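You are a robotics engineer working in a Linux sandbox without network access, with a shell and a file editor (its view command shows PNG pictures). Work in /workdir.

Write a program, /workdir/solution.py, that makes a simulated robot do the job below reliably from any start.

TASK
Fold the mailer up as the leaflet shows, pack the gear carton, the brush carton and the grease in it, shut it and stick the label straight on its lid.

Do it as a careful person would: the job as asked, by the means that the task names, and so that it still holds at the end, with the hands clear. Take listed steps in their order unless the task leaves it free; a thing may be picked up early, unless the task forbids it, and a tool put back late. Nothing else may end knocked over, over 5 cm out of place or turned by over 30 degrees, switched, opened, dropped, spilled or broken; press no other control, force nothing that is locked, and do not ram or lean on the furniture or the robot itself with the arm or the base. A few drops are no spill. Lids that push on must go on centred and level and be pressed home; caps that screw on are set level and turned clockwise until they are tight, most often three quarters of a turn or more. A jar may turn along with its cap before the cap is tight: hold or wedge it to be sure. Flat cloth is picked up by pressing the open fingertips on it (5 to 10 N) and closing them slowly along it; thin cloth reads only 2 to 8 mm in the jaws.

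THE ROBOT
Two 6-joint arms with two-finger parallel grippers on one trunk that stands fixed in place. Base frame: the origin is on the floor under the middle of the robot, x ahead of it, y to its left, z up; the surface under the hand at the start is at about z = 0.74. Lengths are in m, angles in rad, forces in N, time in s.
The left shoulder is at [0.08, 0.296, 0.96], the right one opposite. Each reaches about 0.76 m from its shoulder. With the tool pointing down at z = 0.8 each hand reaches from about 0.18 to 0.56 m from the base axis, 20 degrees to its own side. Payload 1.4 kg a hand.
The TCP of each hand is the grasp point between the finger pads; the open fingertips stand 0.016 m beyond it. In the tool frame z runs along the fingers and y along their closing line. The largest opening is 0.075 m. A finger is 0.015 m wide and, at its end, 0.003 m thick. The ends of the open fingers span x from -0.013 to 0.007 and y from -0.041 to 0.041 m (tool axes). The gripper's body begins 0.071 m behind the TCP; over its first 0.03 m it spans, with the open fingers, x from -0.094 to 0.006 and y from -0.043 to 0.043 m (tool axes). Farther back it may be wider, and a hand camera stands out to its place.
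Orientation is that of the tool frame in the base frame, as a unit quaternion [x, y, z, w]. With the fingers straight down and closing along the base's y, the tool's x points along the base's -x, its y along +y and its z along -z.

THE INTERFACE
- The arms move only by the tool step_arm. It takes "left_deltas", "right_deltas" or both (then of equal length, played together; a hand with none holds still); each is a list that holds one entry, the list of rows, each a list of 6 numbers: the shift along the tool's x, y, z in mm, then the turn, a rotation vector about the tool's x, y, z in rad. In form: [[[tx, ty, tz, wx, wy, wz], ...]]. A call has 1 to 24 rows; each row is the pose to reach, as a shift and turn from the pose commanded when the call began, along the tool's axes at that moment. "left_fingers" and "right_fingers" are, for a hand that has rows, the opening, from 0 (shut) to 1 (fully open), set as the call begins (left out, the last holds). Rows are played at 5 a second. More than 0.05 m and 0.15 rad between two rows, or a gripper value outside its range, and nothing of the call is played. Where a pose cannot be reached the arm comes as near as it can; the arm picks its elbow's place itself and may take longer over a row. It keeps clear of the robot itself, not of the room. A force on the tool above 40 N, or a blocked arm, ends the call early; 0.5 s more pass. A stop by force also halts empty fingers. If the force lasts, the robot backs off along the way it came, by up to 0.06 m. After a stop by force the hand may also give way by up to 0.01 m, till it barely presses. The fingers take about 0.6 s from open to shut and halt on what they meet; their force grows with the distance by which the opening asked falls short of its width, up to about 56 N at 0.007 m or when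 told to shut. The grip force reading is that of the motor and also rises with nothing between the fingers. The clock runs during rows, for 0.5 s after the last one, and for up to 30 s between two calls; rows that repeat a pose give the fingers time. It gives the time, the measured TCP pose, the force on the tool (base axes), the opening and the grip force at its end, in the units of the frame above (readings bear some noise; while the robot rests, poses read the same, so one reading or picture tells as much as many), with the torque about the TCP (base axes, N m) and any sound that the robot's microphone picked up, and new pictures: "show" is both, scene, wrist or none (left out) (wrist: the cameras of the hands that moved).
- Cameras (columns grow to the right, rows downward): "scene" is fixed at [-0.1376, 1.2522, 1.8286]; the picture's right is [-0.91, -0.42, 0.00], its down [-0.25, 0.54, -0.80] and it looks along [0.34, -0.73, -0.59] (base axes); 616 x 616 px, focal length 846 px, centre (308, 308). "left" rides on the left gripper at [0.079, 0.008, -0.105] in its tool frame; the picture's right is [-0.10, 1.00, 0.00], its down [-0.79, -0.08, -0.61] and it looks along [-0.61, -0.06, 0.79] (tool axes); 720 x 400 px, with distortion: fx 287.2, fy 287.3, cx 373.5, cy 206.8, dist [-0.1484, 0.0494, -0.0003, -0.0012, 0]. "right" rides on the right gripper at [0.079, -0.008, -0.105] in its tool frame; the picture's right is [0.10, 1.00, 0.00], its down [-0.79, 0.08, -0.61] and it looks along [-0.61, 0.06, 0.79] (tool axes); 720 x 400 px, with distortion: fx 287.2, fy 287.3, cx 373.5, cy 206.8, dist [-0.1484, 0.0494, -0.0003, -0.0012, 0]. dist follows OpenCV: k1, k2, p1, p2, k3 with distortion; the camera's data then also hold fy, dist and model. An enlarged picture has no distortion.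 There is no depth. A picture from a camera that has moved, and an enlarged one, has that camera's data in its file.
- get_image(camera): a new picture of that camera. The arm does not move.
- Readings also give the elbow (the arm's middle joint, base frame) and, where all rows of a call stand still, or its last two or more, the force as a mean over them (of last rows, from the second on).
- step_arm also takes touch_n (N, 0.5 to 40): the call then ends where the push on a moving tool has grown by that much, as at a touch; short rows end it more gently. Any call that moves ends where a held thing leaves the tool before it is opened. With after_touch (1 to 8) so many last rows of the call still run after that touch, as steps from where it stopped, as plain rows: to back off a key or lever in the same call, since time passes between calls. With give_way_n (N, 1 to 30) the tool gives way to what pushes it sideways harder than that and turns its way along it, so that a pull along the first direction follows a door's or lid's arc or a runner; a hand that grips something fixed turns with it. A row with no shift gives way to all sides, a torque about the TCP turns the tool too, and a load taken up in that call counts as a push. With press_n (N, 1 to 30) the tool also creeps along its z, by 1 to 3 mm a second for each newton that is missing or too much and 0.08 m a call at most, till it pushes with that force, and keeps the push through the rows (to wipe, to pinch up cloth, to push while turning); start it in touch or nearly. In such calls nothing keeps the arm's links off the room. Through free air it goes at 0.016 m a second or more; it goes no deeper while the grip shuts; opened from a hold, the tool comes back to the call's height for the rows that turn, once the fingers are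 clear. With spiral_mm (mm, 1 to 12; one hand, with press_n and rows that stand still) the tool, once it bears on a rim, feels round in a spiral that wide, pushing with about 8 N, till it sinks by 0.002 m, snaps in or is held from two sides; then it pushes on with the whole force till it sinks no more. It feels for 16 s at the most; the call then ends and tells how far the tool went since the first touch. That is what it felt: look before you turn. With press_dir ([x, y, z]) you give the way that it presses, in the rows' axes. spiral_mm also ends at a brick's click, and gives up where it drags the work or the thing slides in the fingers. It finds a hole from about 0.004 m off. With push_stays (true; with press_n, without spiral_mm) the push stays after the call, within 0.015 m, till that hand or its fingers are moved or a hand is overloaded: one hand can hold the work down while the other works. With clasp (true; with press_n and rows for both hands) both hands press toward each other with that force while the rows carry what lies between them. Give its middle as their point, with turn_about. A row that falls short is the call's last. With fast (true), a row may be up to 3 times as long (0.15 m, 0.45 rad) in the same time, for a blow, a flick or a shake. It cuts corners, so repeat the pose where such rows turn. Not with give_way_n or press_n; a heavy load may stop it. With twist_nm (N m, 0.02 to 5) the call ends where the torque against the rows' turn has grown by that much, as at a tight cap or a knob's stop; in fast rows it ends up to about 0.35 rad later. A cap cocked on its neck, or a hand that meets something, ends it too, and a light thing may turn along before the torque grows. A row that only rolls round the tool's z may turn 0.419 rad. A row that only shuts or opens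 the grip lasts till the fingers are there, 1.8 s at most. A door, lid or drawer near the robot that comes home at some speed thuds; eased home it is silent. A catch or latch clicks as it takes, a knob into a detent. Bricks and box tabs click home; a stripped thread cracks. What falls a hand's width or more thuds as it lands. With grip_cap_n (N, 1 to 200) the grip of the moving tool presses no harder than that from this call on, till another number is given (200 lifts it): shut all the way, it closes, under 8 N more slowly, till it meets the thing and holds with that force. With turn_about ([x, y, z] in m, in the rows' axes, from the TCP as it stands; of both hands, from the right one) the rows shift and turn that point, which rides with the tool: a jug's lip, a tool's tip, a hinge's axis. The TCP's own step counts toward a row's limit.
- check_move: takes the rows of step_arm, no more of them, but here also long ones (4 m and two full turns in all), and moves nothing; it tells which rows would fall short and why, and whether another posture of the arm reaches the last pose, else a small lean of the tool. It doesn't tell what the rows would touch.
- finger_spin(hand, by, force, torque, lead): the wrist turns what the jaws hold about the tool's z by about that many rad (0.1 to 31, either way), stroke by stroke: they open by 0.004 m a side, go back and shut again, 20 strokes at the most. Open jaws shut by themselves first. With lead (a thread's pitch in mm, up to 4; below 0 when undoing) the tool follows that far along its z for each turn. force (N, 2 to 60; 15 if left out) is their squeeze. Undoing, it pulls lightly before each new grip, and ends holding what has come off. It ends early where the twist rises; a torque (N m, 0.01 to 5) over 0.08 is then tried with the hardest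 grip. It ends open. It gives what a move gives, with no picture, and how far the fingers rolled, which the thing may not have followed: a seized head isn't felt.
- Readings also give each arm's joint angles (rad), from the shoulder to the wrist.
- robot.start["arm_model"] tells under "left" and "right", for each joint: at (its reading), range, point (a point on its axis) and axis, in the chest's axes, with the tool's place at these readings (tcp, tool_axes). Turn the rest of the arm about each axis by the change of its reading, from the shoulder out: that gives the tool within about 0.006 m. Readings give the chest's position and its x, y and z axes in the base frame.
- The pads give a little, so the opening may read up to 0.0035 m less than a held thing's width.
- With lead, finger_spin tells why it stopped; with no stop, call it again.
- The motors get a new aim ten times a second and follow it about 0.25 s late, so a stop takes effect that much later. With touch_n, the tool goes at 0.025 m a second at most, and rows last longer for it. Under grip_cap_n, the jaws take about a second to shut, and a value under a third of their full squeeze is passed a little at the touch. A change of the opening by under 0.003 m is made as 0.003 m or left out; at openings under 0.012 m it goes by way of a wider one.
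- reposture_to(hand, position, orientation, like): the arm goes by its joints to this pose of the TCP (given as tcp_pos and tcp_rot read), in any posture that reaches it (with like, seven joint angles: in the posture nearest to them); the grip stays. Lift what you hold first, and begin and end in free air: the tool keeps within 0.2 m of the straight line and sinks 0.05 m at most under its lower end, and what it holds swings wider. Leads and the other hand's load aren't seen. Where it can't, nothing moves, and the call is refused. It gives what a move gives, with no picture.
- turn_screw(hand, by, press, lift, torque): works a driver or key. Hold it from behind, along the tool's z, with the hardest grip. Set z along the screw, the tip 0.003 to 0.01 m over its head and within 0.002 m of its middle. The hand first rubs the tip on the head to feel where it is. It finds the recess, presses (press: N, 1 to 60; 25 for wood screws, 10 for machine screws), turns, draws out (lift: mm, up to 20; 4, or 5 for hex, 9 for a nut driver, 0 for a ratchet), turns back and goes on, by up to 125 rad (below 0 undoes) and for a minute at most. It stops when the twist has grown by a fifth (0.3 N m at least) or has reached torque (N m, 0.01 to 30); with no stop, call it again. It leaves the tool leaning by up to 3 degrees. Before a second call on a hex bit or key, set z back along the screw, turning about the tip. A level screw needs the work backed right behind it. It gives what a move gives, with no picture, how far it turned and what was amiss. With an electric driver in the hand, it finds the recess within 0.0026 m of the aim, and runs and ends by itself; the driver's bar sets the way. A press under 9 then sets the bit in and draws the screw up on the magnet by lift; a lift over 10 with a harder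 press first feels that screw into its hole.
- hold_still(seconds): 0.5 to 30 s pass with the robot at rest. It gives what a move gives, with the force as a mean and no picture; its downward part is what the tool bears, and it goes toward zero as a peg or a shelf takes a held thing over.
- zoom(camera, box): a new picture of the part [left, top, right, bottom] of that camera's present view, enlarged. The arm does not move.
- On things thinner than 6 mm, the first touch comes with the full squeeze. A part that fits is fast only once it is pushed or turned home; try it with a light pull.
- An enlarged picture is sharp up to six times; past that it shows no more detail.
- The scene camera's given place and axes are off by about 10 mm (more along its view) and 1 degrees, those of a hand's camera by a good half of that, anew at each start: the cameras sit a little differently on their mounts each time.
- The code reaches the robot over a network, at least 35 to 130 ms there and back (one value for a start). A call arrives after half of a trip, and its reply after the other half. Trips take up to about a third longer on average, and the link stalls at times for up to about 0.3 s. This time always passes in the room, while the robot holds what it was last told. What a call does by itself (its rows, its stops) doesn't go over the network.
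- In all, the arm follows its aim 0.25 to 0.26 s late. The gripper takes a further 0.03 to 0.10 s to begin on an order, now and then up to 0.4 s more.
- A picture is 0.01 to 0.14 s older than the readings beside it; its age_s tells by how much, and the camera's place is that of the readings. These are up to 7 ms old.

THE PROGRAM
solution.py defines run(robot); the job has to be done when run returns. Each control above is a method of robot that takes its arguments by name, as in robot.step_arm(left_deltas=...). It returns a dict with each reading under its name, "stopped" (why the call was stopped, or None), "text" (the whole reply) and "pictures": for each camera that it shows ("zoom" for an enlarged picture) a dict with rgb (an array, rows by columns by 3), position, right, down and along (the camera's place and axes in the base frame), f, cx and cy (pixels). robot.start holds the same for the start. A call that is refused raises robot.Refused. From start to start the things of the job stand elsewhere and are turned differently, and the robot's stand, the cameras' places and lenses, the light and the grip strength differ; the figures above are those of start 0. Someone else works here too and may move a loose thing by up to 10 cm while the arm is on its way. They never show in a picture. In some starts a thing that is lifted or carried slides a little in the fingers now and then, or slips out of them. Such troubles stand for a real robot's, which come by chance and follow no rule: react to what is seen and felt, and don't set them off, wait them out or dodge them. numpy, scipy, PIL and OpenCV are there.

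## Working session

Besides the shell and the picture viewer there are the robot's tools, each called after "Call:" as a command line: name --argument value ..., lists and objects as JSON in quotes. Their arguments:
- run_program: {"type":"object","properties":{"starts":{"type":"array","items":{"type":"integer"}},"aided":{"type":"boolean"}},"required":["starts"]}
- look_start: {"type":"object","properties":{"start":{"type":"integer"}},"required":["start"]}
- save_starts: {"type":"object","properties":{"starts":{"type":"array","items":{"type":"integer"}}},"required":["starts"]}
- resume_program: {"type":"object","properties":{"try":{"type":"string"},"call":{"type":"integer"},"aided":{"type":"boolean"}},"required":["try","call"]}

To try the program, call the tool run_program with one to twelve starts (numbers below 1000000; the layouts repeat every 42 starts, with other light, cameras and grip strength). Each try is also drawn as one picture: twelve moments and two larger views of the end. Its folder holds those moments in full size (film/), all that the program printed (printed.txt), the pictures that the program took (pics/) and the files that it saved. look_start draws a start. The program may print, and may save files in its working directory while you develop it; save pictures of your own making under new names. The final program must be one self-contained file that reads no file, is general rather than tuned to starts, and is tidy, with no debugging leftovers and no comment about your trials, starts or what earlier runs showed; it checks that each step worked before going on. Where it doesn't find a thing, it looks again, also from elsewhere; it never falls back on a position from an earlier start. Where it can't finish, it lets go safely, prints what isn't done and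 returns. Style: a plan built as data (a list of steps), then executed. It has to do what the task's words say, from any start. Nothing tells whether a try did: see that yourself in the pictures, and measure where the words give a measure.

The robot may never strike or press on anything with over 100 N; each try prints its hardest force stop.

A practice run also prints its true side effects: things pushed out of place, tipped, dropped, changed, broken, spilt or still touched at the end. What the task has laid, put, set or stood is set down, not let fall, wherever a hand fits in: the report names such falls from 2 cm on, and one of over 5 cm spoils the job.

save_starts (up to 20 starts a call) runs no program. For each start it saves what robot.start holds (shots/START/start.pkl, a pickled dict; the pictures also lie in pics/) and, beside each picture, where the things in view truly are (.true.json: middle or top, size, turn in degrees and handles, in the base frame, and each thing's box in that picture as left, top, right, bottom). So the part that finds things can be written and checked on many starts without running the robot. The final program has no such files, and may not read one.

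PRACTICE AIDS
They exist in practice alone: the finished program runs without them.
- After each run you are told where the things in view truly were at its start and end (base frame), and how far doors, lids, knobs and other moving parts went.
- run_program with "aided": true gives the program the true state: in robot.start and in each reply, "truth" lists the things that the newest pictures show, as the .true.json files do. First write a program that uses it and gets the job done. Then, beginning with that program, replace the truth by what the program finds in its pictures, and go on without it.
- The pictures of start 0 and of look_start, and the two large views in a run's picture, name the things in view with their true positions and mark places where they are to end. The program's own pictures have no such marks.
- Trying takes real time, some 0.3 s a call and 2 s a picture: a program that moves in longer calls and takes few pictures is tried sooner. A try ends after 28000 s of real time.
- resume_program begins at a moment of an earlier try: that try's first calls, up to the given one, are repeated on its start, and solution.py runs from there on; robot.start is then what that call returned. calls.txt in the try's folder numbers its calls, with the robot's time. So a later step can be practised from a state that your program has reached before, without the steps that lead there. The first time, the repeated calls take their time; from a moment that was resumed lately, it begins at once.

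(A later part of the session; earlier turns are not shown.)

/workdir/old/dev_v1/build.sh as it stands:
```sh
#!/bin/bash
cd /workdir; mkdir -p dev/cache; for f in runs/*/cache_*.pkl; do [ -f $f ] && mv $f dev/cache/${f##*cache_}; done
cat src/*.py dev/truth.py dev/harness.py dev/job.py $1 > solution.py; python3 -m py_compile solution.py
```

```bash
cd /workdir; show(){ echo "=== $1"; grep -B$3 -A$4 -m1 -F "$2" runs/077_start$1/log.txt | cut -c1-190; }; cat runs/077_start20/log.txt | cut -c1-150; show 17 "lift the back wall': stopped" 12 3; show 15 "fell short" 8 3; show 32 "fell short" 8 30; show 29 "no proper grip" 10 2; show 29 "can't be gripped" 10 14
```

```text
   notice gear carton 65 False 
   notice brush carton 65 False 
   notice grease 65 False 
   notice label 65 [368 -350 30] 
   notice gear carton 67 False 
   notice gear carton 69 False 
   notice gear carton 71 False 
   notice gear carton 73 False 
   notice gear carton 75 False 
   notice gear carton 77 False 
   notice gear carton 79 False 
   notice gear carton 81 False 
   notice gear carton 83 False 
!!!! Stopped because the gear carton is nowhere to be seen. Not done: the whole job.
  let go 83
## end call 85 t 178 pics 37 cpu 14 real 279
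=== 17
   measure [109, 110, 111] [392 48 9] moved[-0.8 6.8 0.9] 0.2s sc 235 ag 0.95 err[-0.8 0.8 0.1] 
     . 112 L [93 -8 3] m[3 1 1] F[1 0 -0] w34.1  box[0.8 -7.1 -1.0]
     . 113 L [93 0 3] m[3 1 1] F[1 0 -0] w34.1  box[0.1 -0.3 -0.1]
   measure [115, 116, 117] [387 47 8] moved[-0.1 1.0 0.0] 0.1s sc 251 ag 0.95 err[-0.3 1.4 0.1] 
  take L-1 Bridge 117
     . 118 L [94 -2 3] m[2 2 0] F[0 0 -0] w49.9  box[1.0 0.9 0.2]
     . 119 L [95 1 74] m[0 -1 0] F[0 -0 -0] w50.2  box[1.0 0.9 0.2]
   measure [124, 125] [388 47 9] moved[0.0 1.4 0.6] 0.1s sc 211 ag 1.00 err[-1.0 0.5 0.5] 
     . 126 R [-91 0 13] m[-0 -0 -0] F[-0 -0 -0] w47.8  box[1.0 -0.5 -0.5]
     . 127 R [-92 1 9] m[-0 -1 -0] F[-0 -0 -0] w47.8  box[1.0 -0.5 -0.5]
   felt [-0.1 0.7 0.0] 130
   !! 131 stopped in row 4 (right hand): the force on the tool passed its limit at 40 N (the reading
!!!! Setback at 'lift the back wall': stopped in row 4 (right hand): the force on the tool passed its limit at 40 N (the readings are from after the stop); the commanded pose is now the meas
  let go 131
   measure [137, 138] [389 47 9] moved[1.1 0.6 -0.0] 0.4s sc 281 ag 0.99 err[0.2 0.5 0.2] back=-1(-0)
  take L-1 Bridge 138
=== 15
  do lift_front_moves  L+1 Bridge try 0 116
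     . 119 L [63 -131 38] m[-1 -1 1] F[0 -0 1] w0.0  box[-0.7 -0.0 0.0]
     . 120 R [92 1 3] m[-0 -1 0] F[1 -1 -1] w34.1  box[-0.7 -0.0 0.0]
     . 121 R [90 2 29] m[1 -1 5] F[-0 0 1] w34.1  box[-0.7 1.1 0.3] tilt 6
     . 122 L [62 -109 13] m[0 -1 1] F[0 -0 1] w0.0  box[-0.7 1.1 0.3] tilt 6
     . 123 R [90 -5 5] m[2 5 -1] F[1 -3 -11] w34.1 front=18 box[-0.5 -4.3 0.0] tilt 1
     . 123 L [61 -111 12] m[1 8 3] F[0 4 2] w0.0  box[-0.5 -4.3 0.0] tilt 1
   >> 124 left hand out of reach, approached as far as the arm can: row 11 (row 11: the arm would meet the other arm; short by 0.0
!!!! Setback at 'lift the front wall': the left hand fell short of its path
  let go 124
     . 129 R [92 -1 4] m[-0 1 -1] F[0 -0 -0] w50.1 front=27 box[-1.4 -2.9 -0.3]
     . 130 R [91 -1 73] m[1 1 1] F[0 0 0] w50.1  box[-1.4 -2.9 -0.3]
=== 32
  do lift_front_moves  L+1 Bridge try 0 113
     . 115 L [62 -130 38] m[0 -2 2] F[1 -1 1] w0.0  box[-1.2 0.3 -0.1]
     . 116 R [92 1 3] m[0 -0 0] F[-0 0 0] w34.0  box[-1.2 0.3 -0.1]
     . 117 R [90 1 30] m[0 -1 4] F[-1 0 2] w34.0  box[-2.1 0.9 0.3] tilt 5
     . 118 L [63 -110 12] m[-1 0 3] F[-0 -0 0] w0.0  box[-2.1 0.9 0.3] tilt 5
     . 119 R [90 -6 6] m[2 6 -2] F[1 -3 -12] w34.0 front=20 back=2 box[-1.3 -4.8 -0.5] tilt 2
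     . 119 L [62 -109 11] m[0 6 3] F[0 4 2] w0.0  box[-1.3 -4.8 -0.5] tilt 2
   >> 120 left hand out of reach, approached as far as the arm can: row 10 (row 10: the arm would meet the other arm; short by 0.0
!!!! Setback at 'lift the front wall': the left hand fell short of its path
  let go 120
     . 125 R [92 -4 4] m[-0 4 -0] F[0 0 0] w50.2 front=22 back=-0 box[-2.0 -4.4 -0.6]
     . 126 R [90 -1 72] m[2 1 2] F[0 0 1] w50.2  box[-2.0 -4.4 -0.6]
   measure [129, 130] [348 -39 -153] moved[-2.0 -4.9 -0.5] 0.4s sc 161 ag 0.96 err[0.0 -0.4 -0.1] front=23(22)
  take L+1 Bridge 130
   measure [133, 134] [348 -39 -153] moved[-0.3 0.1 0.0] 0.1s sc 152 ag 1.00 err[-0.2 -0.4 0.1] 
     . 135 R [94 -0 15] m[-2 0 -2] F[0 -0 -1] w48.2  box[0.2 0.4 -0.1]
     . 136 R [93 1 8] m[-1 -1 -0] F[-0 -0 0] w48.2  box[0.2 0.4 -0.1]
   felt [-0.3 0.6 0.0] 139
     . 140 R [91 -0 4] m[0 0 1] F[0 0 -4] w34.0  box[-1.0 -0.2 -0.1]
     . 141 R [92 0 5] m[-0 0 -1] F[0 0 -0] w34.0  box[-1.0 -0.2 -0.1]
  do lift_front_moves  L+1 Bridge try 0 141
     . 142 L [63 -134 38] m[-1 2 1] F[-0 0 -1] w0.0  box[-1.1 0.1 -0.1]
     . 143 R [92 0 4] m[-1 -0 -1] F[-0 0 0] w34.0  box[-1.1 0.1 -0.1]
   !! 144 stopped in row 8 (right hand): the held thing left the tool; the commanded pose is now the
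     . 146 R [89 -1 33] m[1 2 1] F[0 0 0] w0.0  box[-0.7 0.4 0.0]
!!!! Setback at 'lift the front wall': the right hand has no proper grip
  let go 146
     . 151 R [92 -4 5] m[-0 4 -2] F[0 0 -0] w50.2  box[-0.7 0.3 0.1]
     . 152 R [90 -1 75] m[2 1 -1] F[1 -0 -1] w50.2  box[-0.7 0.3 0.1]
   measure [154, 155] [349 -38 -153] moved[-0.5 -0.7 0.2] 0.4s sc 165 ag 0.97 err[0.2 -1.1 0.1] front=22(22)
  take L+1 Bridge 155
   measure [157, 158] [348 -39 -153] moved[-0.4 0.9 0.1] 0.1s sc 153 ag 0.99 err[-0.2 -0.2 0.2] 
     . 159 R [91 2 13] m[1 -2 0] F[-0 0 1] w47.9  box[0.2 0.2 -0.2]
     . 160 R [91 2 8] m[1 -2 0] F[-0 0 0] w47.9  box[0.2 0.2 -0.2]
   felt [-1.0 2.0 0.0] 165
     . 166 R [90 -0 4] m[2 0 2] F[0 0 -4] w34.0  box[-2.3 0.1 0.0]
     . 167 R [90 -0 3] m[1 0 0] F[0 -0 -0] w34.0  box[-2.2 -0.2 -0.2]
  do lift_front_moves  L+1 Bridge try 0 167
     . 168 L [63 -131 40] m[-1 -1 -0] F[-0 -0 -0] w0.0  box[-1.9 -0.4 -0.0]
=== 29
   notice grease 96 [357 241 -128] 
gauge [0.5 -8.1 0.2]
edge 0.134 leaflet [671 -117 87] [0.15 0.44 0.3 ] pinch Pinch(cast=Cast(worker='right', side=1), slope=60, skew=-45)
## lift the front wall | call 96 t 195 pics 42 cpu 17 real 302
  set aside brush carton 96
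     . 98 L [-210 -161 74] m[-1 1 -0] F[-0 0 -0] w66.2  box[-0.2 0.1 -0.0]
   notice brush carton 99 [226 102 96] [0.5 -1.4 -0.2]
     . 100 L [-212 -159 40] m[0 1 -1] F[0 -0 -1] w66.2  box[-0.2 -0.0 -0.1]
     . 101 L [-213 -160 4] m[1 2 -0] F[-0 0 0] w66.2  box[-0.2 -0.0 -0.1]
     . 102 L [-213 -161 2] m[1 2 2] F[-0 0 1] w0.0  box[-0.2 -0.0 -0.1]
!!!! Setback at 'lift the front wall': the left hand has no proper grip
  let go 102
   measure [108, 109] [306 -150 -19] moved[-1.6 0.7 0.1] 0.4s sc 205 ag 0.99 err[-1.3 0.7 0.2] front=-2(0)
=== 29
   felt [0.2 0.7 0.0] 199
     . 200 R [-91 -1 3] m[-1 1 2] F[1 -0 -4] w34.2  box[1.8 -0.6 0.2]
     . 201 R [-91 -1 3] m[-1 1 1] F[-0 0 -0] w34.2  box[1.3 -0.4 0.1]
  carry to [365 -31 18] 201
     . 202 R [-186 -25 4] m[-4 3 -0] F[0 0 -0] w34.2  box[-115.1 33.6 39.1]
     . 203 R [-91 -4 4] m[-1 4 -0] F[0 0 -0] w34.2  box[1.5 -2.8 0.7]
   measure [205, 206, 207] [362 -33 18] moved[1.1 -3.1 0.5] 0.1s sc 154 ag 0.88 err[-0.4 -0.2 -0.1] 
  set aside brush carton 207
     . 208 R [-92 -0 4] m[-1 4 -0] F[0 0 -0] w50.0  box[-0.0 0.5 0.0]
     . 209 R [-93 3 73] m[-0 1 1] F[0 -0 1] w50.0  box[-0.0 0.5 0.0]
!!!! Setback at 'raise the front wall': the brush carton can't be gripped where it lies
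  let go 209
   measure [211, 212] [362 -35 18] moved[2.1 -0.2 -0.0] 0.2s sc 185 ag 0.96 err[2.1 -0.7 -0.0] front=29(26)
  take L+1 Bridge 212
   measure [214, 215] [363 -34 19] moved[-1.0 0.5 0.1] 0.1s sc 127 ag 0.96 err[1.0 -0.4 0.2] 
     . 216 R [93 -1 14] m[-1 1 -1] F[-0 -0 0] w48.2  box[-1.0 0.4 -0.2]
     . 217 R [92 -1 9] m[-1 1 -1] F[-0 -0 0] w48.2  box[-1.0 0.4 -0.2]
   felt [0.2 -0.7 0.0] 220
     . 221 R [91 0 4] m[1 -0 2] F[-0 -0 -4] w34.2 back=26 box[-2.0 -0.6 0.6]
     . 222 R [91 0 4] m[1 -0 -0] F[0 0 -0] w34.2  box[-2.0 -0.6 0.6]
  carry to [342 7 41] 222
     . 224 R [39 27 4] m[-0 2 -0] F[-0 -0 0] w34.2  box[-45.6 -10.0 23.3]
     . 225 R [92 -2 4] m[0 2 -0] F[-0 -0 0] w34.2  box[-0.9 -3.4 0.9]
   measure [227, 228, 229] [338 4 42] moved[-0.7 -4.9 0.7] 0.1s sc 160 ag 0.88 err[0.0 -1.7 -0.0] 
  set aside brush carton 229
```

```bash
cd /workdir; show(){ echo "=== $1"; grep -B$3 -A$4 -m1 -F "$2" runs/077_start$1/log.txt | cut -c1-190; }; show 21 "no proper grip" 12 10; show 14 "can't reach" 14 6; show 15 "can't reach" 14 6; show 26 "can't be made out" 12 2; cat src/k_things.py
```

```text
=== 21
   measure [405, 406] [377 18 36] moved[0.4 -0.2 -0.2] 0.1s sc 99 ag 0.81 err[0.0 -0.2 0.2] 
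     . 407 L [44 -7 19] m[5 3 5] F[0 0 1] w55.5  box[-0.0 0.2 -0.2]
     . 408 L [41 -7 7] m[8 3 2] F[1 0 -1] w55.5  box[-0.0 0.2 -0.2]
     . 409 L [43 -6 7] m[6 2 2] F[1 0 -0] w63.5  box[-0.3 -0.7 0.1]
     . 410 L [45 -5 76] m[4 1 5] F[0 -0 1] w63.5  box[-0.3 -0.7 0.1]
   located gear carton True [45 -7 12] 0
  do brush carton  L-1 - try 0 412
     . 415 L [12 240 74] m[1 1 3] F[0 -0 1] w75.0  box[-0.8 -0.7 -0.0]
   notice brush carton 416 [576 154 -157] [0.7 -0.4 0.0]
     . 417 L [5 238 34] m[2 3 7] F[0 -0 1] w75.0  box[-0.5 -0.7 -0.1]
     . 418 L [6 239 4] m[1 2 2] F[0 0 0] w75.0  box[-0.5 -0.7 -0.1]
     . 419 L [6 239 2] m[1 2 4] F[0 0 1] w0.0  box[-0.5 -0.7 -0.1]
!!!! Setback at 'pack the three items': the left hand has no proper grip
  let go 419
   measure [425, 426] [377 19 36] moved[-0.2 0.2 0.1] 0.1s sc 223 ag 0.83 err[0.1 1.0 0.1] 
  do brush carton  L-1 - try 0 426
     . 430 L [9 239 70] m[-1 2 6] F[-0 -0 1] w75.0  box[-0.6 -0.9 -0.2]
   notice brush carton 431 False 
   notice brush carton 433 [508 140 -156] [-0.8 0.5 -1.0]
  set aside brush carton 433
     . 435 L [-22 175 69] m[1 2 6] F[0 -0 1] w66.3  box[-0.4 -0.9 -0.0]
   notice brush carton 436 [506 139 -155] [-1.1 2.2 0.0]
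     . 437 L [-22 174 38] m[2 2 2] F[0 -0 0] w66.3  box[-0.4 -0.9 -0.0]
=== 14
     . 337 R [54 -58 38] m[-1 3 -1] F[-0 0 -9] w2.6  box[1.1 -1.7 -0.0]
   measure [339, 340, 341] [406 160 -6] moved[3.2 -2.2 -0.2] 1.2s sc 289 ag 0.84 err[2.2 -0.7 -0.1] 
  do raise_side_moves  L-1 WallPinch try 0 341
     . 343 L [-235 -28 57] m[1 2 0] F[0 0 -0] w0.0  box[-2.0 0.7 0.2]
     . 344 R [51 -36 83] m[-1 1 -1] F[0 0 0] w2.6 front=78 box[-2.5 7.2 -0.0] tilt 24
     . 345 L [-197 -27 6] m[-0 1 1] F[-0 -0 1] w0.0  box[-2.1 6.7 0.2] tilt 24
     . 346 R [49 -48 41] m[1 -5 -2] F[0 -1 0] w2.6 li=4 front=88 lt=5 lo=9 back=72 box[-0.8 12.2 -1.8] tilt 1
     . 346 L [-202 -13 14] m[-2 3 -1] F[0 0 0] w0.0  box[-0.8 12.2 -1.8] tilt 1
     . 347 R [51 -48 38] m[-1 -5 -1] F[-0 -1 -8] w2.6  box[0.9 12.4 -1.8]
     . 348 L [-86 -11 98] m[-0 1 -0] F[1 0 -1] w0.0 lt=7 lo=90 lbe=91 box[1.0 12.4 -1.8]
     . 350 L [-201 -11 114] m[-0 1 0] F[0 -0 0] w0.0 li=1 lt=1 lo=47 box[1.0 12.2 -1.6]
   measure [352, 353, 354] [417 156 -8] moved[2.5 11.1 -1.8] 1.1s sc 298 ag 0.84 err[1.5 -1.2 -0.1] lo=48(47)
  do square_back_moves  L-1 WallPinch try 0 354
   reach left -1.0 [-0.26 1.57 -0.14 1.71 0.70 -0.40] near [-0.29 1.22 0.56 1.44 0.70 -0.47] ideal [-0.27 nan nan nan 0.65 -0.40] err [-0.00 0.00 0.01 0.01 -0.05 0.02]
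!!!! Setback at 'roll and lock the left wall': the left hand can't reach [0.57 0.3  0.86]
  let go 355
     . 356 R [51 -59 38] m[-1 -4 -1] F[-1 -0 -1] w2.6  box[-2.3 -0.7 0.7]
     . 357 R [51 -60 36] m[-2 -2 1] F[0 -1 1] w27.6 front=82 box[-2.3 -0.7 0.7]
     . 358 R [50 -61 114] m[-1 -2 3] F[0 -0 1] w27.6 lbe=89 box[-2.5 -0.6 0.8]
   measure [360, 361] [416 157 -7] moved[-0.3 -0.9 0.7] 1.2s sc 305 ag 0.88 err[2.4 -0.1 -0.2] back=73(72) lo=46(47) lt=2(1) li=1(1)
   route 22.7s from [416 157 -7]
=== 15
     . 446 L [-49 -52 35] m[5 5 2] F[1 1 -1] w2.6 front=90 box[1.4 5.4 0.4]
     . 447 L [-53 -56 35] m[4 5 2] F[-0 0 -7] w2.6  box[-1.5 -0.0 0.2]
   measure [449, 450, 451] [383 210 39] moved[-0.8 -0.9 0.1] 0.1s sc 135 ag 0.75 err[0.6 -0.9 -0.1] 
  do raise_side_moves  R+1 WallPinch try 0 451
     . 453 R [234 -29 53] m[-0 3 4] F[-0 1 0] w0.0  box[-0.8 0.9 0.2]
     . 454 L [-53 -28 77] m[5 2 3] F[0 0 1] w2.6  box[-1.7 11.0 0.3] tilt 23
     . 455 R [197 -29 2] m[1 3 5] F[-0 1 1] w0.0  box[-1.6 10.8 0.1] tilt 24
     . 456 L [-53 -49 38] m[6 -1 1] F[1 -0 -2] w2.6 ri=4 rt=4 ro=8 box[-5.2 10.0 2.4] tilt 1
     . 456 R [201 -16 9] m[3 6 3] F[-1 2 1] w0.0  box[-5.2 10.0 2.4] tilt 1
     . 457 L [-55 -51 35] m[7 0 2] F[1 -0 -10] w2.6  box[-7.0 9.3 2.1] tilt 1
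     . 458 R [87 -12 93] m[0 2 5] F[-1 -0 1] w0.0 rt=6 ro=88 box[-6.9 9.1 2.2]
     . 460 R [201 -13 109] m[1 3 5] F[-0 1 0] w0.0 ri=1 rt=1 box[-6.8 9.1 2.1]
   measure [462, 463, 464] [386 220 41] moved[-5.3 8.1 2.1] 0.3s sc 176 ag 0.76 err[1.5 -1.1 0.0] ro=47(89)
  do lock_side_moves  R+1 WallPinch try 0 464
!!!! Setback at 'roll and lock the right wall': the right hand can't reach [0.54 0.03 0.83]
  let go 464
     . 465 L [-51 -58 35] m[6 1 2] F[1 -0 -1] w2.6  box[1.2 -2.1 -1.3]
     . 466 L [-50 -58 35] m[6 1 2] F[1 -0 -0] w27.5  box[1.2 -2.1 -1.3]
     . 467 L [-48 -58 115] m[4 1 2] F[0 -0 0] w27.5  box[1.2 -2.2 -1.4]
   measure [469, 470] [385 216 40] moved[1.8 -2.8 -1.1] 0.7s sc 143 ag 0.76 err[0.7 -1.1 0.2] rfe=94(90) ro=47(89) rt=1(1) ri=1(1)
   route 11.5s from [385 216 40]
=== 26
     . 550 L [-83 -1 48] m[-7 -3 -26] F[2 5 -11] w54.8  box[0.9 0.4 -0.2]
     . 551 L [-89 -5 62] m[-2 1 14] F[-1 -3 6] w54.8 lt=10 lo=71 ro=5 box[-7.3 -2.2 -0.0] tilt 5
     . 552 L [-88 -3 62] m[1 8 12] F[-1 -0 4] w54.8 li=109 box[-6.8 -1.0 -0.3] tilt 5
     . 556 L [-88 -1 65] m[0 6 0] F[-0 2 -1] w54.5 lt=9 lbe=91 box[-8.0 1.4 -1.4] tilt 6
     . 557 L [-89 -3 58] m[1 8 8] F[-1 0 -4] w54.5 lo=74 lbe=95 box[-8.9 0.1 -0.6] tilt 3
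     . 558 L [-90 -5 48] m[2 9 18] F[-2 -2 -4] w54.5 lo=77 lbe=100 ro=1 box[-8.2 -1.0 0.1]
     . 559 L [-91 -5 47] m[3 10 18] F[-2 -2 -9] w54.5  box[-8.2 -1.0 0.1]
     . 560 L [-87 -2 95] m[-0 7 21] F[-2 -2 8] w54.3 lo=63 lbe=86 ro=15 box[-10.3 0.6 -0.7] tilt 15
   measure [562, 563, 564] [448 -22 20] moved[0.0 0.0 -0.0] 9.6s UNSOUND err[17.4 17.8 -1.3] ro=1(20) lfe=95(90) lbe=92(86) lo=90(58) lt=82(-6) li=98(113)
   !! 566 stopped in row 3 (left hand): the held thing left the tool; the commanded pose is now the 
   measure [569, 570, 571] [448 -22 20] moved[0.0 0.0 -0.0] 9.4s UNSOUND err[20.5 17.0 -1.0] ro=1(17) lfe=95(90) lo=90(58) lt=82(21) li=98(67)
   measure [574, 575, 576] [448 -22 20] moved[0.0 0.0 -0.0] 10.6s UNSOUND err[20.3 16.2 -0.7] ro=1(17) lfe=95(90) lo=90(58) lt=82(21) li=98(67)
!!!! Setback at 'roll and lock the left wall': the mailer can't be made out
  let go 577
     . 578 R [46 -67 43] m[7 18 -6] F[0 3 -3] w2.7 ro=17 li=67 lt=21 box[-20.1 -12.1 -0.8] tilt 17


# ---------------------------------------------------------------- finding the things on the bench

def _cuboid(x, y, z):
    return np.array([(i * x / 2, j * y / 2, k * z) for i in (1, -1) for j in (1, -1) for k in (0, 1)]) * MM


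def _disc(diameter, z):
    return np.array([(np.cos(a) * diameter / 2, np.sin(a) * diameter / 2, z) for a in np.arange(32) * np.pi / 16]) * MM


def orange(rgb):
    return (rgb[..., 0] - rgb[..., 1]) / (rgb[..., 0] + rgb[..., 1] + 20)


def blue(rgb):
    return (rgb[..., 2] - rgb[..., 1]) / (rgb[..., 2] + rgb[..., 1] + 20)


def white(rgb):
    return rgb.min(-1) / 255


def vivid_green(rgb):
    return (rgb[..., 1] - rgb[..., ::2].max(-1)) / (rgb[..., 1] + 20)


# shape: the points, from the middle of the thing's foot, whose outline shows in the tint once 3.5 mm are pared off.
# shows: which pixels are of a colour that only this thing has.
Kind = namedtuple("Kind", "size shape tint levels ring shows")
PARING, GREYS = 3.5 * MM, (0.26, 0.34, 0.43, 0.53, 0.64, 0.76)
KINDS = {
    "gear carton": Kind((0.056, 0.040, 0.020), _cuboid(49, 33, 20), orange, (0.03, 0.1, 0.17, 0.22), None,
                        lambda rgb: orange(rgb) > 0.225),
    "brush carton": Kind((0.050, 0.034, 0.018), _cuboid(43, 27, 18), blue, (-0.02, 0.02, 0.06, 0.11), None,
                         lambda rgb: blue(rgb) > 0.08),
    "grease": Kind((0.042, 0.042, 0.020), _disc(28, 20), white, GREYS, np.vstack([_disc(39.5, 20), _disc(42, 18)]),
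                   lambda rgb: (vivid_green(rgb) > 0.1) | (white(rgb) > 0.62) & (np.abs(orange(rgb)) < 0.04)),
    "label": Kind((0.056, 0.080, 0.0752), _cuboid(49, 73, 0) + UP * 0.0752, white, GREYS, None, None),
}
ITEMS = ("gear carton", "brush carton", "grease")
YAWS = np.arange(0, 180, 0.5) * DEG
COMPASS = np.array([np.cos(np.arange(48) * np.pi / 24), np.sin(np.arange(48) * np.pi / 24)])


def match_outline(outline, eye, shape, ground):
    """The pose at which a shape shows this outline on the plane of its top, and the misfit."""
    middle = np.r_[(outline.min(0) + outline.max(0)) / 2, ground]
    rays = shape @ turns(2, -YAWS) + middle - eye
    shown = (eye + rays * (ground + shape[:, 2].max() - eye[2]) / rays[..., 2:])[..., :2]
    misfit = (outline @ COMPASS).max(0) - (shown @ COMPASS).max(1)
    shift = misfit @ COMPASS.T * 2 / COMPASS.shape[1]
    rest = misfit - shift @ COMPASS
    rest = np.sqrt(rest.var(1) + (0.4 * rest.mean(1)) ** 2)
    k = rest.argmin()
    return flat_pose(*middle[:2] + shift[k], YAWS[k], ground), rest[k]


def spot(view, kind, low, high, ground=BENCH):
    """The pose of the best match of a thing between two corners of the bench, or None."""
    eye, best = view.frame[:3, 3], (None, 1.0)
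    low, high = np.array(low) - 0.05, np.array(high) + 0.05
    cell = max(0.5 * MM, np.sqrt(np.prod(high - low)) / 800)
    rgb, seen = top_view(view, view.frame, ground + kind.size[2], low, ((high - low) / cell).astype(int)[::-1], cell)
    tint, area = kind.tint(rgb), np.prod(np.ptp(kind.shape[:, :2], axis=0)) / cell ** 2
    for level in kind.levels:
        mask = ((tint > level) & seen).astype(np.uint8)
        cv2.drawContours(mask, cv2.findContours(mask, cv2.RETR_EXTERNAL, cv2.CHAIN_APPROX_SIMPLE)[0], -1, 1, -1)
        core = cv2.distanceTransform(mask, cv2.DIST_L2, cv2.DIST_MASK_PRECISE) > PARING / cell
        for contour in cv2.findContours(core.astype(np.uint8), cv2.RETR_EXTERNAL, cv2.CHAIN_APPROX_SIMPLE)[0]:
            hull = cv2.convexHull(contour)
            if not (0.45 * area < cv2.contourArea(hull) < min(3 * area, 1.25 * cv2.contourArea(contour))):
                continue
            place, misfit = match_outline(low + hull[:, 0] * cell, eye, kind.shape, ground)
            if kind.ring is not None:
                ring = view.colours(view.project(apply(place, kind.ring))[None])
                misfit += np.percentile(vivid_green(ring), 80) < 0.26
            if misfit < min(best[1], 0.9 * MM + 0.5 * np.linalg.norm(eye - place[:3, 3]) / view.f[0]):
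                best = place, misfit
    return best[0]


def bench_limits(views):
    """The x of the bench's front edge, and the leaflet that stands at its back; None for what doesn't show."""
    cell, origin, shape = 0.003, np.array([0.08, -0.6]), (400, 280)
    bench, paper, trim = np.zeros((3,) + shape, bool)
    for view in views:
        rgb, seen = top_view(view, view.frame, BENCH, origin, shape, cell)
        green = is_bench(rgb) & (vivid_green(rgb) < 0.27) & (rgb[..., 0] < 0.85 * rgb[..., 1]) & seen
        pale = (rgb.min(-1) > 0.72 * rgb.max(-1)) & (rgb.max(-1) > 100) & seen & ~green
        bench |= cv2.morphologyEx(green.astype(np.uint8), cv2.MORPH_OPEN, np.ones((5, 5), np.uint8)) > 0
        paper |= pale & ~np.roll(pale, 1, 1) & np.roll(pale, -2, 1) & np.roll(green, 3, 1) & np.roll(green, 6, 1)
        ridge = rgb[..., 0] - np.maximum(np.roll(rgb[..., 0], 2, 1), np.roll(rgb[..., 0], -2, 1) + 8) > 10
        trim |= ridge & ~is_card(rgb) & np.roll(seen, 3, 1) & np.roll(green, -3, 1) & np.roll(green, -6, 1)
    votes = (trim | np.roll(trim, -1, 1)).sum(0)[:120]
    edge = origin[0] + (votes.argmax() + 1) * cell if votes.max() > 35 else None
    points = origin + cell * np.argwhere(paper)[:, ::-1]
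    points = points[(points[:, 0] > 0.5) & (np.abs(points[:, 1]) < 0.35)]
    lines = []
    for yaw in np.arange(-20, 20.1, 0.5) * DEG:
        steps = (points @ [np.cos(yaw), np.sin(yaw)] / cell).astype(int)
        votes = np.convolve(np.bincount(steps, minlength=320), [0.7, 1, 0.7], "same")
        lines += [(count, (step + 0.5) * cell, yaw) for step, count in enumerate(votes) if count > 35]
    if not lines:
        return edge, None
    nearest = min(distance for count, distance, _ in lines if count > 0.55 * max(lines)[0])
    _, distance, yaw = max(line for line in lines if line[1] < nearest + 0.02)
    foot = flat_pose(0, 0, yaw, BENCH) @ pose([distance, 0, 0])
    across = np.arange(-0.5, 0.5, cell)
    cells = ((apply(foot, np.c_[0 * across + 0.012, across, 0 * across])[:, :2] - origin) / cell).astype(int)
    free = across[bench[cells[:, 1].clip(0, shape[0] - 1), cells[:, 0].clip(0, shape[1] - 1)]]
    local = apply(inverse(foot), np.c_[points, np.zeros(len(points))])
    middle = np.median(local[np.abs(local[:, 0]) < 0.005, 1])
    first, last = free[free < middle - 0.05].max(initial=-0.35), free[free > middle + 0.05].min(initial=0.35)
    return edge, Thing(foot @ pose([0.075, (first + last) / 2, 0]), (0.15, last - first + 0.02, 0.3))
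```

```bash
cd /workdir; wc -l src/*.py; ls dev; cat dev/build.sh; cat /tmp/p.py
```

```text
   119 src/a_math.py
   129 src/b_card.py
   153 src/c_view.py
   303 src/d_arm.py
   154 src/e_body.py
   259 src/f_hand.py
   361 src/g_moves.py
   173 src/h_rehearse.py
    87 src/hh_grasp.py
   127 src/i_route.py
   161 src/j_pilot.py
   116 src/k_things.py
   211 src/l_fit.py
   330 src/m_job.py
    87 src/n_survey.py
   304 src/o_plan.py
  3074 total
base0.py
bot1.py
build.sh
cache
cal1.pkl
calx.pkl
coll.pkl
coll.py
coll2.pkl
coll3.pkl
data.py
dry.py
e1.py
e1_old.py
e2.py
e3.py
e4.py
e_tilt.py
feas.py
fitt.py
frames.pkl
geo.py
harness.py
job.py
k0.py
kin.py
l.sh
last.sh
lay.py
leaf.pkl
lib.py
lib0.py
mont.py
outl.py
rect.py
rooms.py
survey.py
t1.py
t10.py
t12.py
t13.py
t14.py
t15.py
t16.py
t17.py
t18.py
t19.py
t2.py
t20.py
t21.py
t22.py
t23.py
t3.py
t30.py
t31.py
t32.py
t33.py
t4.py
t40.py
t41.py
t42.py
t5.py
t50.py
t51.py
t6.py
t7.py
t8.py
t9.py
tops.py
truth.py
vis0.py
x_tuck.py
#!/bin/bash
# usage: dev/build.sh ['python settings'] [file]
cd /workdir; for f in runs/*/cache_*.pkl; do [ -f $f ] && mv $f dev/cache/${f##*cache_}; done
cat src/*.py dev/truth.py dev/harness.py $2 > solution.py; echo "$1" >> solution.py; python3 -m py_compile solution.py
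import re
def sub(f,a,b):
    s=open(f).read(); assert s.count(a)==1,(f,a,s.count(a)); open(f,'w').write(s.replace(a,b))
def cut(f,a,z,b):
    s=open(f).read(); i=s.index(a); j=s.index(z,i+1) if z else len(s); open(f,'w').write(s[:i]+b+s[j:])
```

```bash
cd /workdir; cat src/o_plan.py
```

```text
# ---------------------------------------------------------------- steps
# A step's moves serve the router's rehearsal too. After each try of a step, the pictures tell whether it is done.

class Fold:
    """Moves that leave some creases at least at the given angles. A fold with a peak goes farther at each new try."""

    def __init__(self, script, goal, peak=None, **fixed):
        self.script, self.goal, self.peak, self.fixed = script, goal, peak, fixed

    def moves(self, angles, hold, attempt=0):
        return self.script(angles, **self.fixed, **({"peak": self.peak + 5 * attempt} if self.peak else {}))

    def reached(self, angles, short=0):
        return all(angles[crease] >= least - short for crease, least in self.goal.items())

    def done(self, job, grip, attempt):
        """After two tries a little less will do."""
        return self.reached(grip.cast.angles(job.room.angles), 3 * max(attempt - 1, 0))

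    def perform(self, job, grip, attempt):
        moves = grip.cast.moves(self.moves(grip.cast.angles(job.room.angles), grip.hold, attempt))
        if not any(grip.cast.worker in move.paths for move in moves):
            job.park(grip.cast.worker)
        if not grip.hold:
            job.approach(grip.cast.worker, moves)
        job.play(moves)
        job.inspect(grip.cast.worker, list(after({}, moves)))


class Check:
    """A step that is done again if the steps after it have undone it."""

    def __init__(self, step):
        self.done, self.perform = step.done, step.perform

    def moves(self, angles, hold):
        return []

    def reached(self, angles):
        return True


class Lock(Fold):
    """A side wall is rolled over. It is locked once both its tabs have clicked, or else if it stays up try after try."""

    def __init__(self):
        super().__init__(lock_side_moves, {"right outer": 80, "right top": 60, "right inner": 80})
        self.tries = 0

    def done(self, job, grip, attempt):
        return set(grip.cast.angles(LOCKED)) <= job.locked

    def perform(self, job, grip, attempt):
        clicks = job.rig.clicks
        super().perform(job, grip, attempt)
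        self.tries = self.tries + 1 if super().done(job, grip, 0) else 0
        if self.tries > 2 or job.rig.clicks >= clicks + 2 and grip.cast.angles(job.room.angles)["right outer"] > 80:
            job.locked |= set(grip.cast.angles(LOCKED))
            job.room.angles = {**job.room.angles, **grip.cast.angles(LOCKED)}


class Pack:
    """An item goes to its slot in the box."""

    def __init__(self, item, x):
        self.item, self.x = item, x

    def moves(self, angles, hold, side=1):
        return put_moves(hand_at(side * self.x, -4, 9, (90, PACK_PITCH, 0)), KINDS[self.item].size[0], 72)

    def reached(self, angles):
        return False

    def done(self, job, grip, attempt):
        return self.item in job.packed

    def way(self, room, planned):
        """The grasp, with either hand, and the moves that bring the item to its slot most easily; None if none do."""
        item, best = room.items[self.item], (np.inf, None)
        for cast in CASTS:
            moves = cast.moves(self.moves(room.angles, None, cast.side * planned.side))
            putting = max(Rehearsal(moves, room.angles).margins(room, room.box[None])[0], 0.003 * (cast == planned))
            for grasp in item_grasps(cast.worker, item.size, True):
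                margin = min(putting, picking_margin(room, self.item, grasp)) - 0.002
                if margin > 0:
                    ends, _ = room.postures(grasp.hand, np.array([item.frame @ grasp.tip, room.box @ moves[0].paths[grasp.hand][0][0]]))
                    cost = penalty(margin) + 0.15 * np.linalg.norm(np.diff(ends, axis=0) * JOINT_WEIGHTS)
                    best = min(best, (cost, (grasp, moves)), key=lambda way: way[0])
        return best[1]

    def perform(self, job, grip, attempt):
        room = job.room

        def choose():
            if not self.way(room, grip.cast):
                job.set_aside(self.item, room.box, room.angles, [(rehearse(grip, [self], room.angles), room.box[None])])
            way = self.way(room, grip.cast)
            if not way:
                raise Failed(f"the {self.item} can't be gripped where it lies")
            return way

        moves = job.pick_up(self.item, choose)
        job.approach(job.cargo.grasp.hand, moves)
        job.play(moves)
        job.unload()
        job.locate(self.item)


class Stick:
    """The label goes from the feeder onto the lid."""

    def __init__(self, pinch):
        self.pinch, self.stuck = pinch, False
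        self.place = LID_TOP @ pose([pinch.cast.side * LABEL_MIDDLE * MM, -LABEL_LENGTH / 2, 0])

    def moves(self, angles, hold):
        return lay_label_moves(self.place, self.pinch.skew) + smooth_label_moves(self.place)

    def reached(self, angles):
        return False

    def done(self, job, grip, attempt):
        return self.stuck

    def perform(self, job, grip, attempt):
        cast, slope, skew = self.pinch
        if not len(job.pilot.loads[LABELLER]):
            job.inspect(LABELLER)
            if self.seen_on_lid(job) is None:
                self.fetch(job)
        if len(job.pilot.loads[LABELLER]):
            hover, *lay = cast.moves(lay_label_moves(self.place, skew))
            job.approach(LABELLER, [hover])
            job.play([hover])
            job.pilot.loads[LABELLER] = NO_LOAD
            job.play(lay)
        smooth = cast.moves(smooth_label_moves(self.place))
        job.approach(LABELLER, smooth)
        job.play(smooth)
        job.inspect(LABELLER, ["lid"])
        label = self.seen_on_lid(job)
        self.stuck = label is not None
        if self.stuck and abs(wrap(heading(label), np.pi)) > 5 * DEG:
            print("The label is on the lid, but not straight.")

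    def fetch(self, job):
        cast, slope, skew = self.pinch
        job.park(other_hand(LABELLER))
        job.find("label")
        job.play(cast.moves(take_label_moves(slope, skew)), job.room.label)
        if job.notice("label", job.look(LABELLER)):
            raise Failed("the label is still on the feeder")
        job.pilot.loads[LABELLER] = LABEL_LOAD

    @staticmethod
    def seen_on_lid(job):
        """The label's pose in the box frame, if it shows on the lid."""
        kind, box = KINDS["label"], job.room.box
        lid = apply(box @ LID_TOP, _cuboid(160, 100, 0))
        for look in (partial(job.zoom, lid), partial(job.look_at, LABELLER, lid + 0.004 * UP)):
            place = spot(look(), kind, box[:2, 3] - 0.05, box[:2, 3] + 0.05, lid[:, 2].mean() - kind.size[2])
            if place is not None and np.linalg.norm((place - box)[:2, 3]) < 0.07:
                return inverse(box) @ place


class Phase:
    """Steps that are done with one grip at one place, and the holds that can carry the mailer there."""

    def __init__(self, title, steps, holds=(None,), sides=(1, -1), workers=HANDS, carriers=(), regrips=1):
        self.title, self.steps, self.regrips = title, steps, regrips
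        self.grips = [Grip(Cast(worker, side), hold) for worker in workers for side in sides for hold in holds]
        self.carriers = [Grip(cast, hold) for cast in CASTS for hold in carriers]
        self.packs = [step.item for step in steps if isinstance(step, Pack)]

    def steps_left(self, grip, angles):
        return [step for step in self.steps if not step.reached(grip.cast.angles(angles))] or self.steps[-1:]


def build_plan(pinch):
    """The leaflet's steps. Moves are written for the right side; side -1 mirrors them."""
    ears = [Fold(ear_moves, {f"right {end} ear": 83}, 161, end=end) for end in ("front", "back")]
    ears.append(Check(ears[0]))
    raise_side = Fold(raise_side_moves, {"right outer": 32})
    wing = Fold(wing_moves, {"right wing": 78}, 152)
    wall = [WALL_PINCH]
    return [
        Phase("lift the front wall", [Fold(lift_front_moves, {"front": 26}, 78)], BRIDGES[:1], carriers=BRIDGES, regrips=3),
        Phase("lift the back wall", [Fold(lift_back_moves, {"back": 26}, 65)], BRIDGES[:1], carriers=BRIDGES, regrips=2),
        Phase("raise the front wall", [Fold(front_moves, {"front": 74}, 148)], [FLOOR_PIN], carriers=BRIDGES),
        Phase("raise the back wall", [Fold(back_moves, {"back": 78}, 150)], [FLAP_PIN], carriers=wall),
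        Phase("turn in the right ears", ears, wall, [1], carriers=wall),
        Phase("turn in the left ears", ears, wall, [-1], carriers=wall),
        Phase("roll and lock the left wall", [raise_side, Fold(square_back_moves, {"back": 84}, 93), Lock()], wall, [-1], carriers=wall),
        Phase("roll and lock the right wall", [raise_side, Lock()], wall, [1], carriers=wall),
        Phase("pack the three items", [Pack(item, x) for item, x in zip(ITEMS, (-49, -1, 49))], workers=[PACKER], carriers=wall),
        Phase("turn in the lid's right wing", [wing], [TUCK_PINCH], [1], carriers=wall),
        Phase("turn in the lid's left wing", [wing, Fold(bend_tuck_moves, {"tuck": 25}, 74)], [TUCK_PINCH], [-1]),
        Phase("lower the lid", [Fold(lower_lid_moves, {"lid": 32})]),
        Phase("tuck the flap in", [Fold(curl_tuck_moves, {"tuck": 67}, 136), Fold(tuck_in_moves, {"lid": 62, "tuck": 86}, 117)], [BACKSTOP]),
        Phase("press the lid home", [Fold(press_lid_moves, {"lid": 87})]),
        Phase("stick the label on", [Stick(pinch)], sides=[pinch.cast.side], workers=[LABELLER], carriers=[CLASP]),
    ]


# ---------------------------------------------------------------- carrying the plan out

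class Foreman:
    """Takes the job through the plan's phases, and finds a new route whenever the mailer has left the old one."""

    def __init__(self, job, plan):
        self.job, self.plan, self.stops = job, list(plan), []

    def on_route(self):
        room, stop = self.job.room, self.stops[0]
        if stop.legs:
            return apart(room.box, stop.legs[0].boxes[0]) < 0.02
        return not self.plan[0].carriers or (apart(room.box, stop.box) < 0.025 and self.margin() > 0.002)

    def margin(self):
        """The room for the rest of this phase, with the mailer as it now lies."""
        room, grip = self.job.room, self.stops[0].grip
        rehearsal = rehearse(grip, self.plan[0].steps_left(grip, room.angles), room.angles)
        return min([rehearsal.margins(room, room.box[None])[0]]
                   + [rehearsal.footprint_margins(item, room.box[None])[0] + 0.004 for item in room.items.values()])

    def creases_in_play(self):
        if not self.stops:
            return []
        cast, hold = self.stops[0].grip
        angles = cast.angles(self.job.room.angles)
        return list(cast.angles(after({}, [move for step in self.plan[0].steps for move in step.moves(angles, hold)])))

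    def route(self):
        stops, aside = Router(self.job.room, self.plan).best()
        if not stops and not (self.stops and not self.stops[0].legs):
            raise Failed("the hands find no place at which to fold the mailer")
        self.stops = stops or self.stops
        sweeps = [(stop.rehearsal, stop.box[None]) for stop in self.stops]
        sweeps += [(leg.rehearsal, leg.boxes) for stop in self.stops for leg in stop.legs]
        for name in aside if stops else ():
            packing = next(stop for phase, stop in zip(self.plan, self.stops) if phase.packs)
            self.job.set_aside(name, packing.box, packing.rehearsal.start, sweeps)

    def arrive(self):
        for _ in range(3):
            if not self.stops or not self.on_route():
                self.route()
            while self.stops[0].legs and self.on_route():
                self.job.take(self.stops[0].legs[0].grip)
                if self.on_route():
                    self.job.carry(self.stops[0].legs.pop(0))
            if not self.stops[0].legs and self.on_route():
                return

    def work(self):
        job, grip = self.job, self.stops[0].grip
        for step in self.plan[0].steps:
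            for attempt in range(4):
                if step.done(job, grip, attempt):
                    break
                if attempt == 3:
                    raise Failed("the card doesn't stay as it should")
                if attempt and self.plan[0].carriers and self.margin() < 0:
                    raise Failed("the hands have no room here")
                if job.grip != grip:
                    job.take(grip)
                    if grip.hold in (WALL_PINCH, TUCK_PINCH):
                        job.inspect(grip.cast.worker)
                step.perform(job, grip, attempt)

    def carry_out(self):
        setbacks = 0
        while self.plan:
            try:
                if setbacks:
                    self.job.let_go()
                    self.job.take_stock(self.creases_in_play())
                self.arrive()
                self.work()
            except Failed as trouble:
                setbacks += 1
                print(f"Setback at '{self.plan[0].title}': {trouble}")
                if setbacks > 3:
                    raise
            else:
                setbacks = 0
                del self.plan[0], self.stops[0]


def run(robot):
    job, foreman = Job(robot), None
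    try:
        get_ready(job)
        foreman = Foreman(job, build_plan(label_pinch_for(job.room)))
        foreman.carry_out()
    except (Failed, robot.Refused) as trouble:
        left = ", ".join(phase.title for phase in foreman.plan) if foreman else "the whole job"
        print(f"Stopped because {trouble}. Not done: {left}.")
    with suppress(Failed, robot.Refused):
        job.let_go()
        for name in HANDS:
            job.park(name)
```

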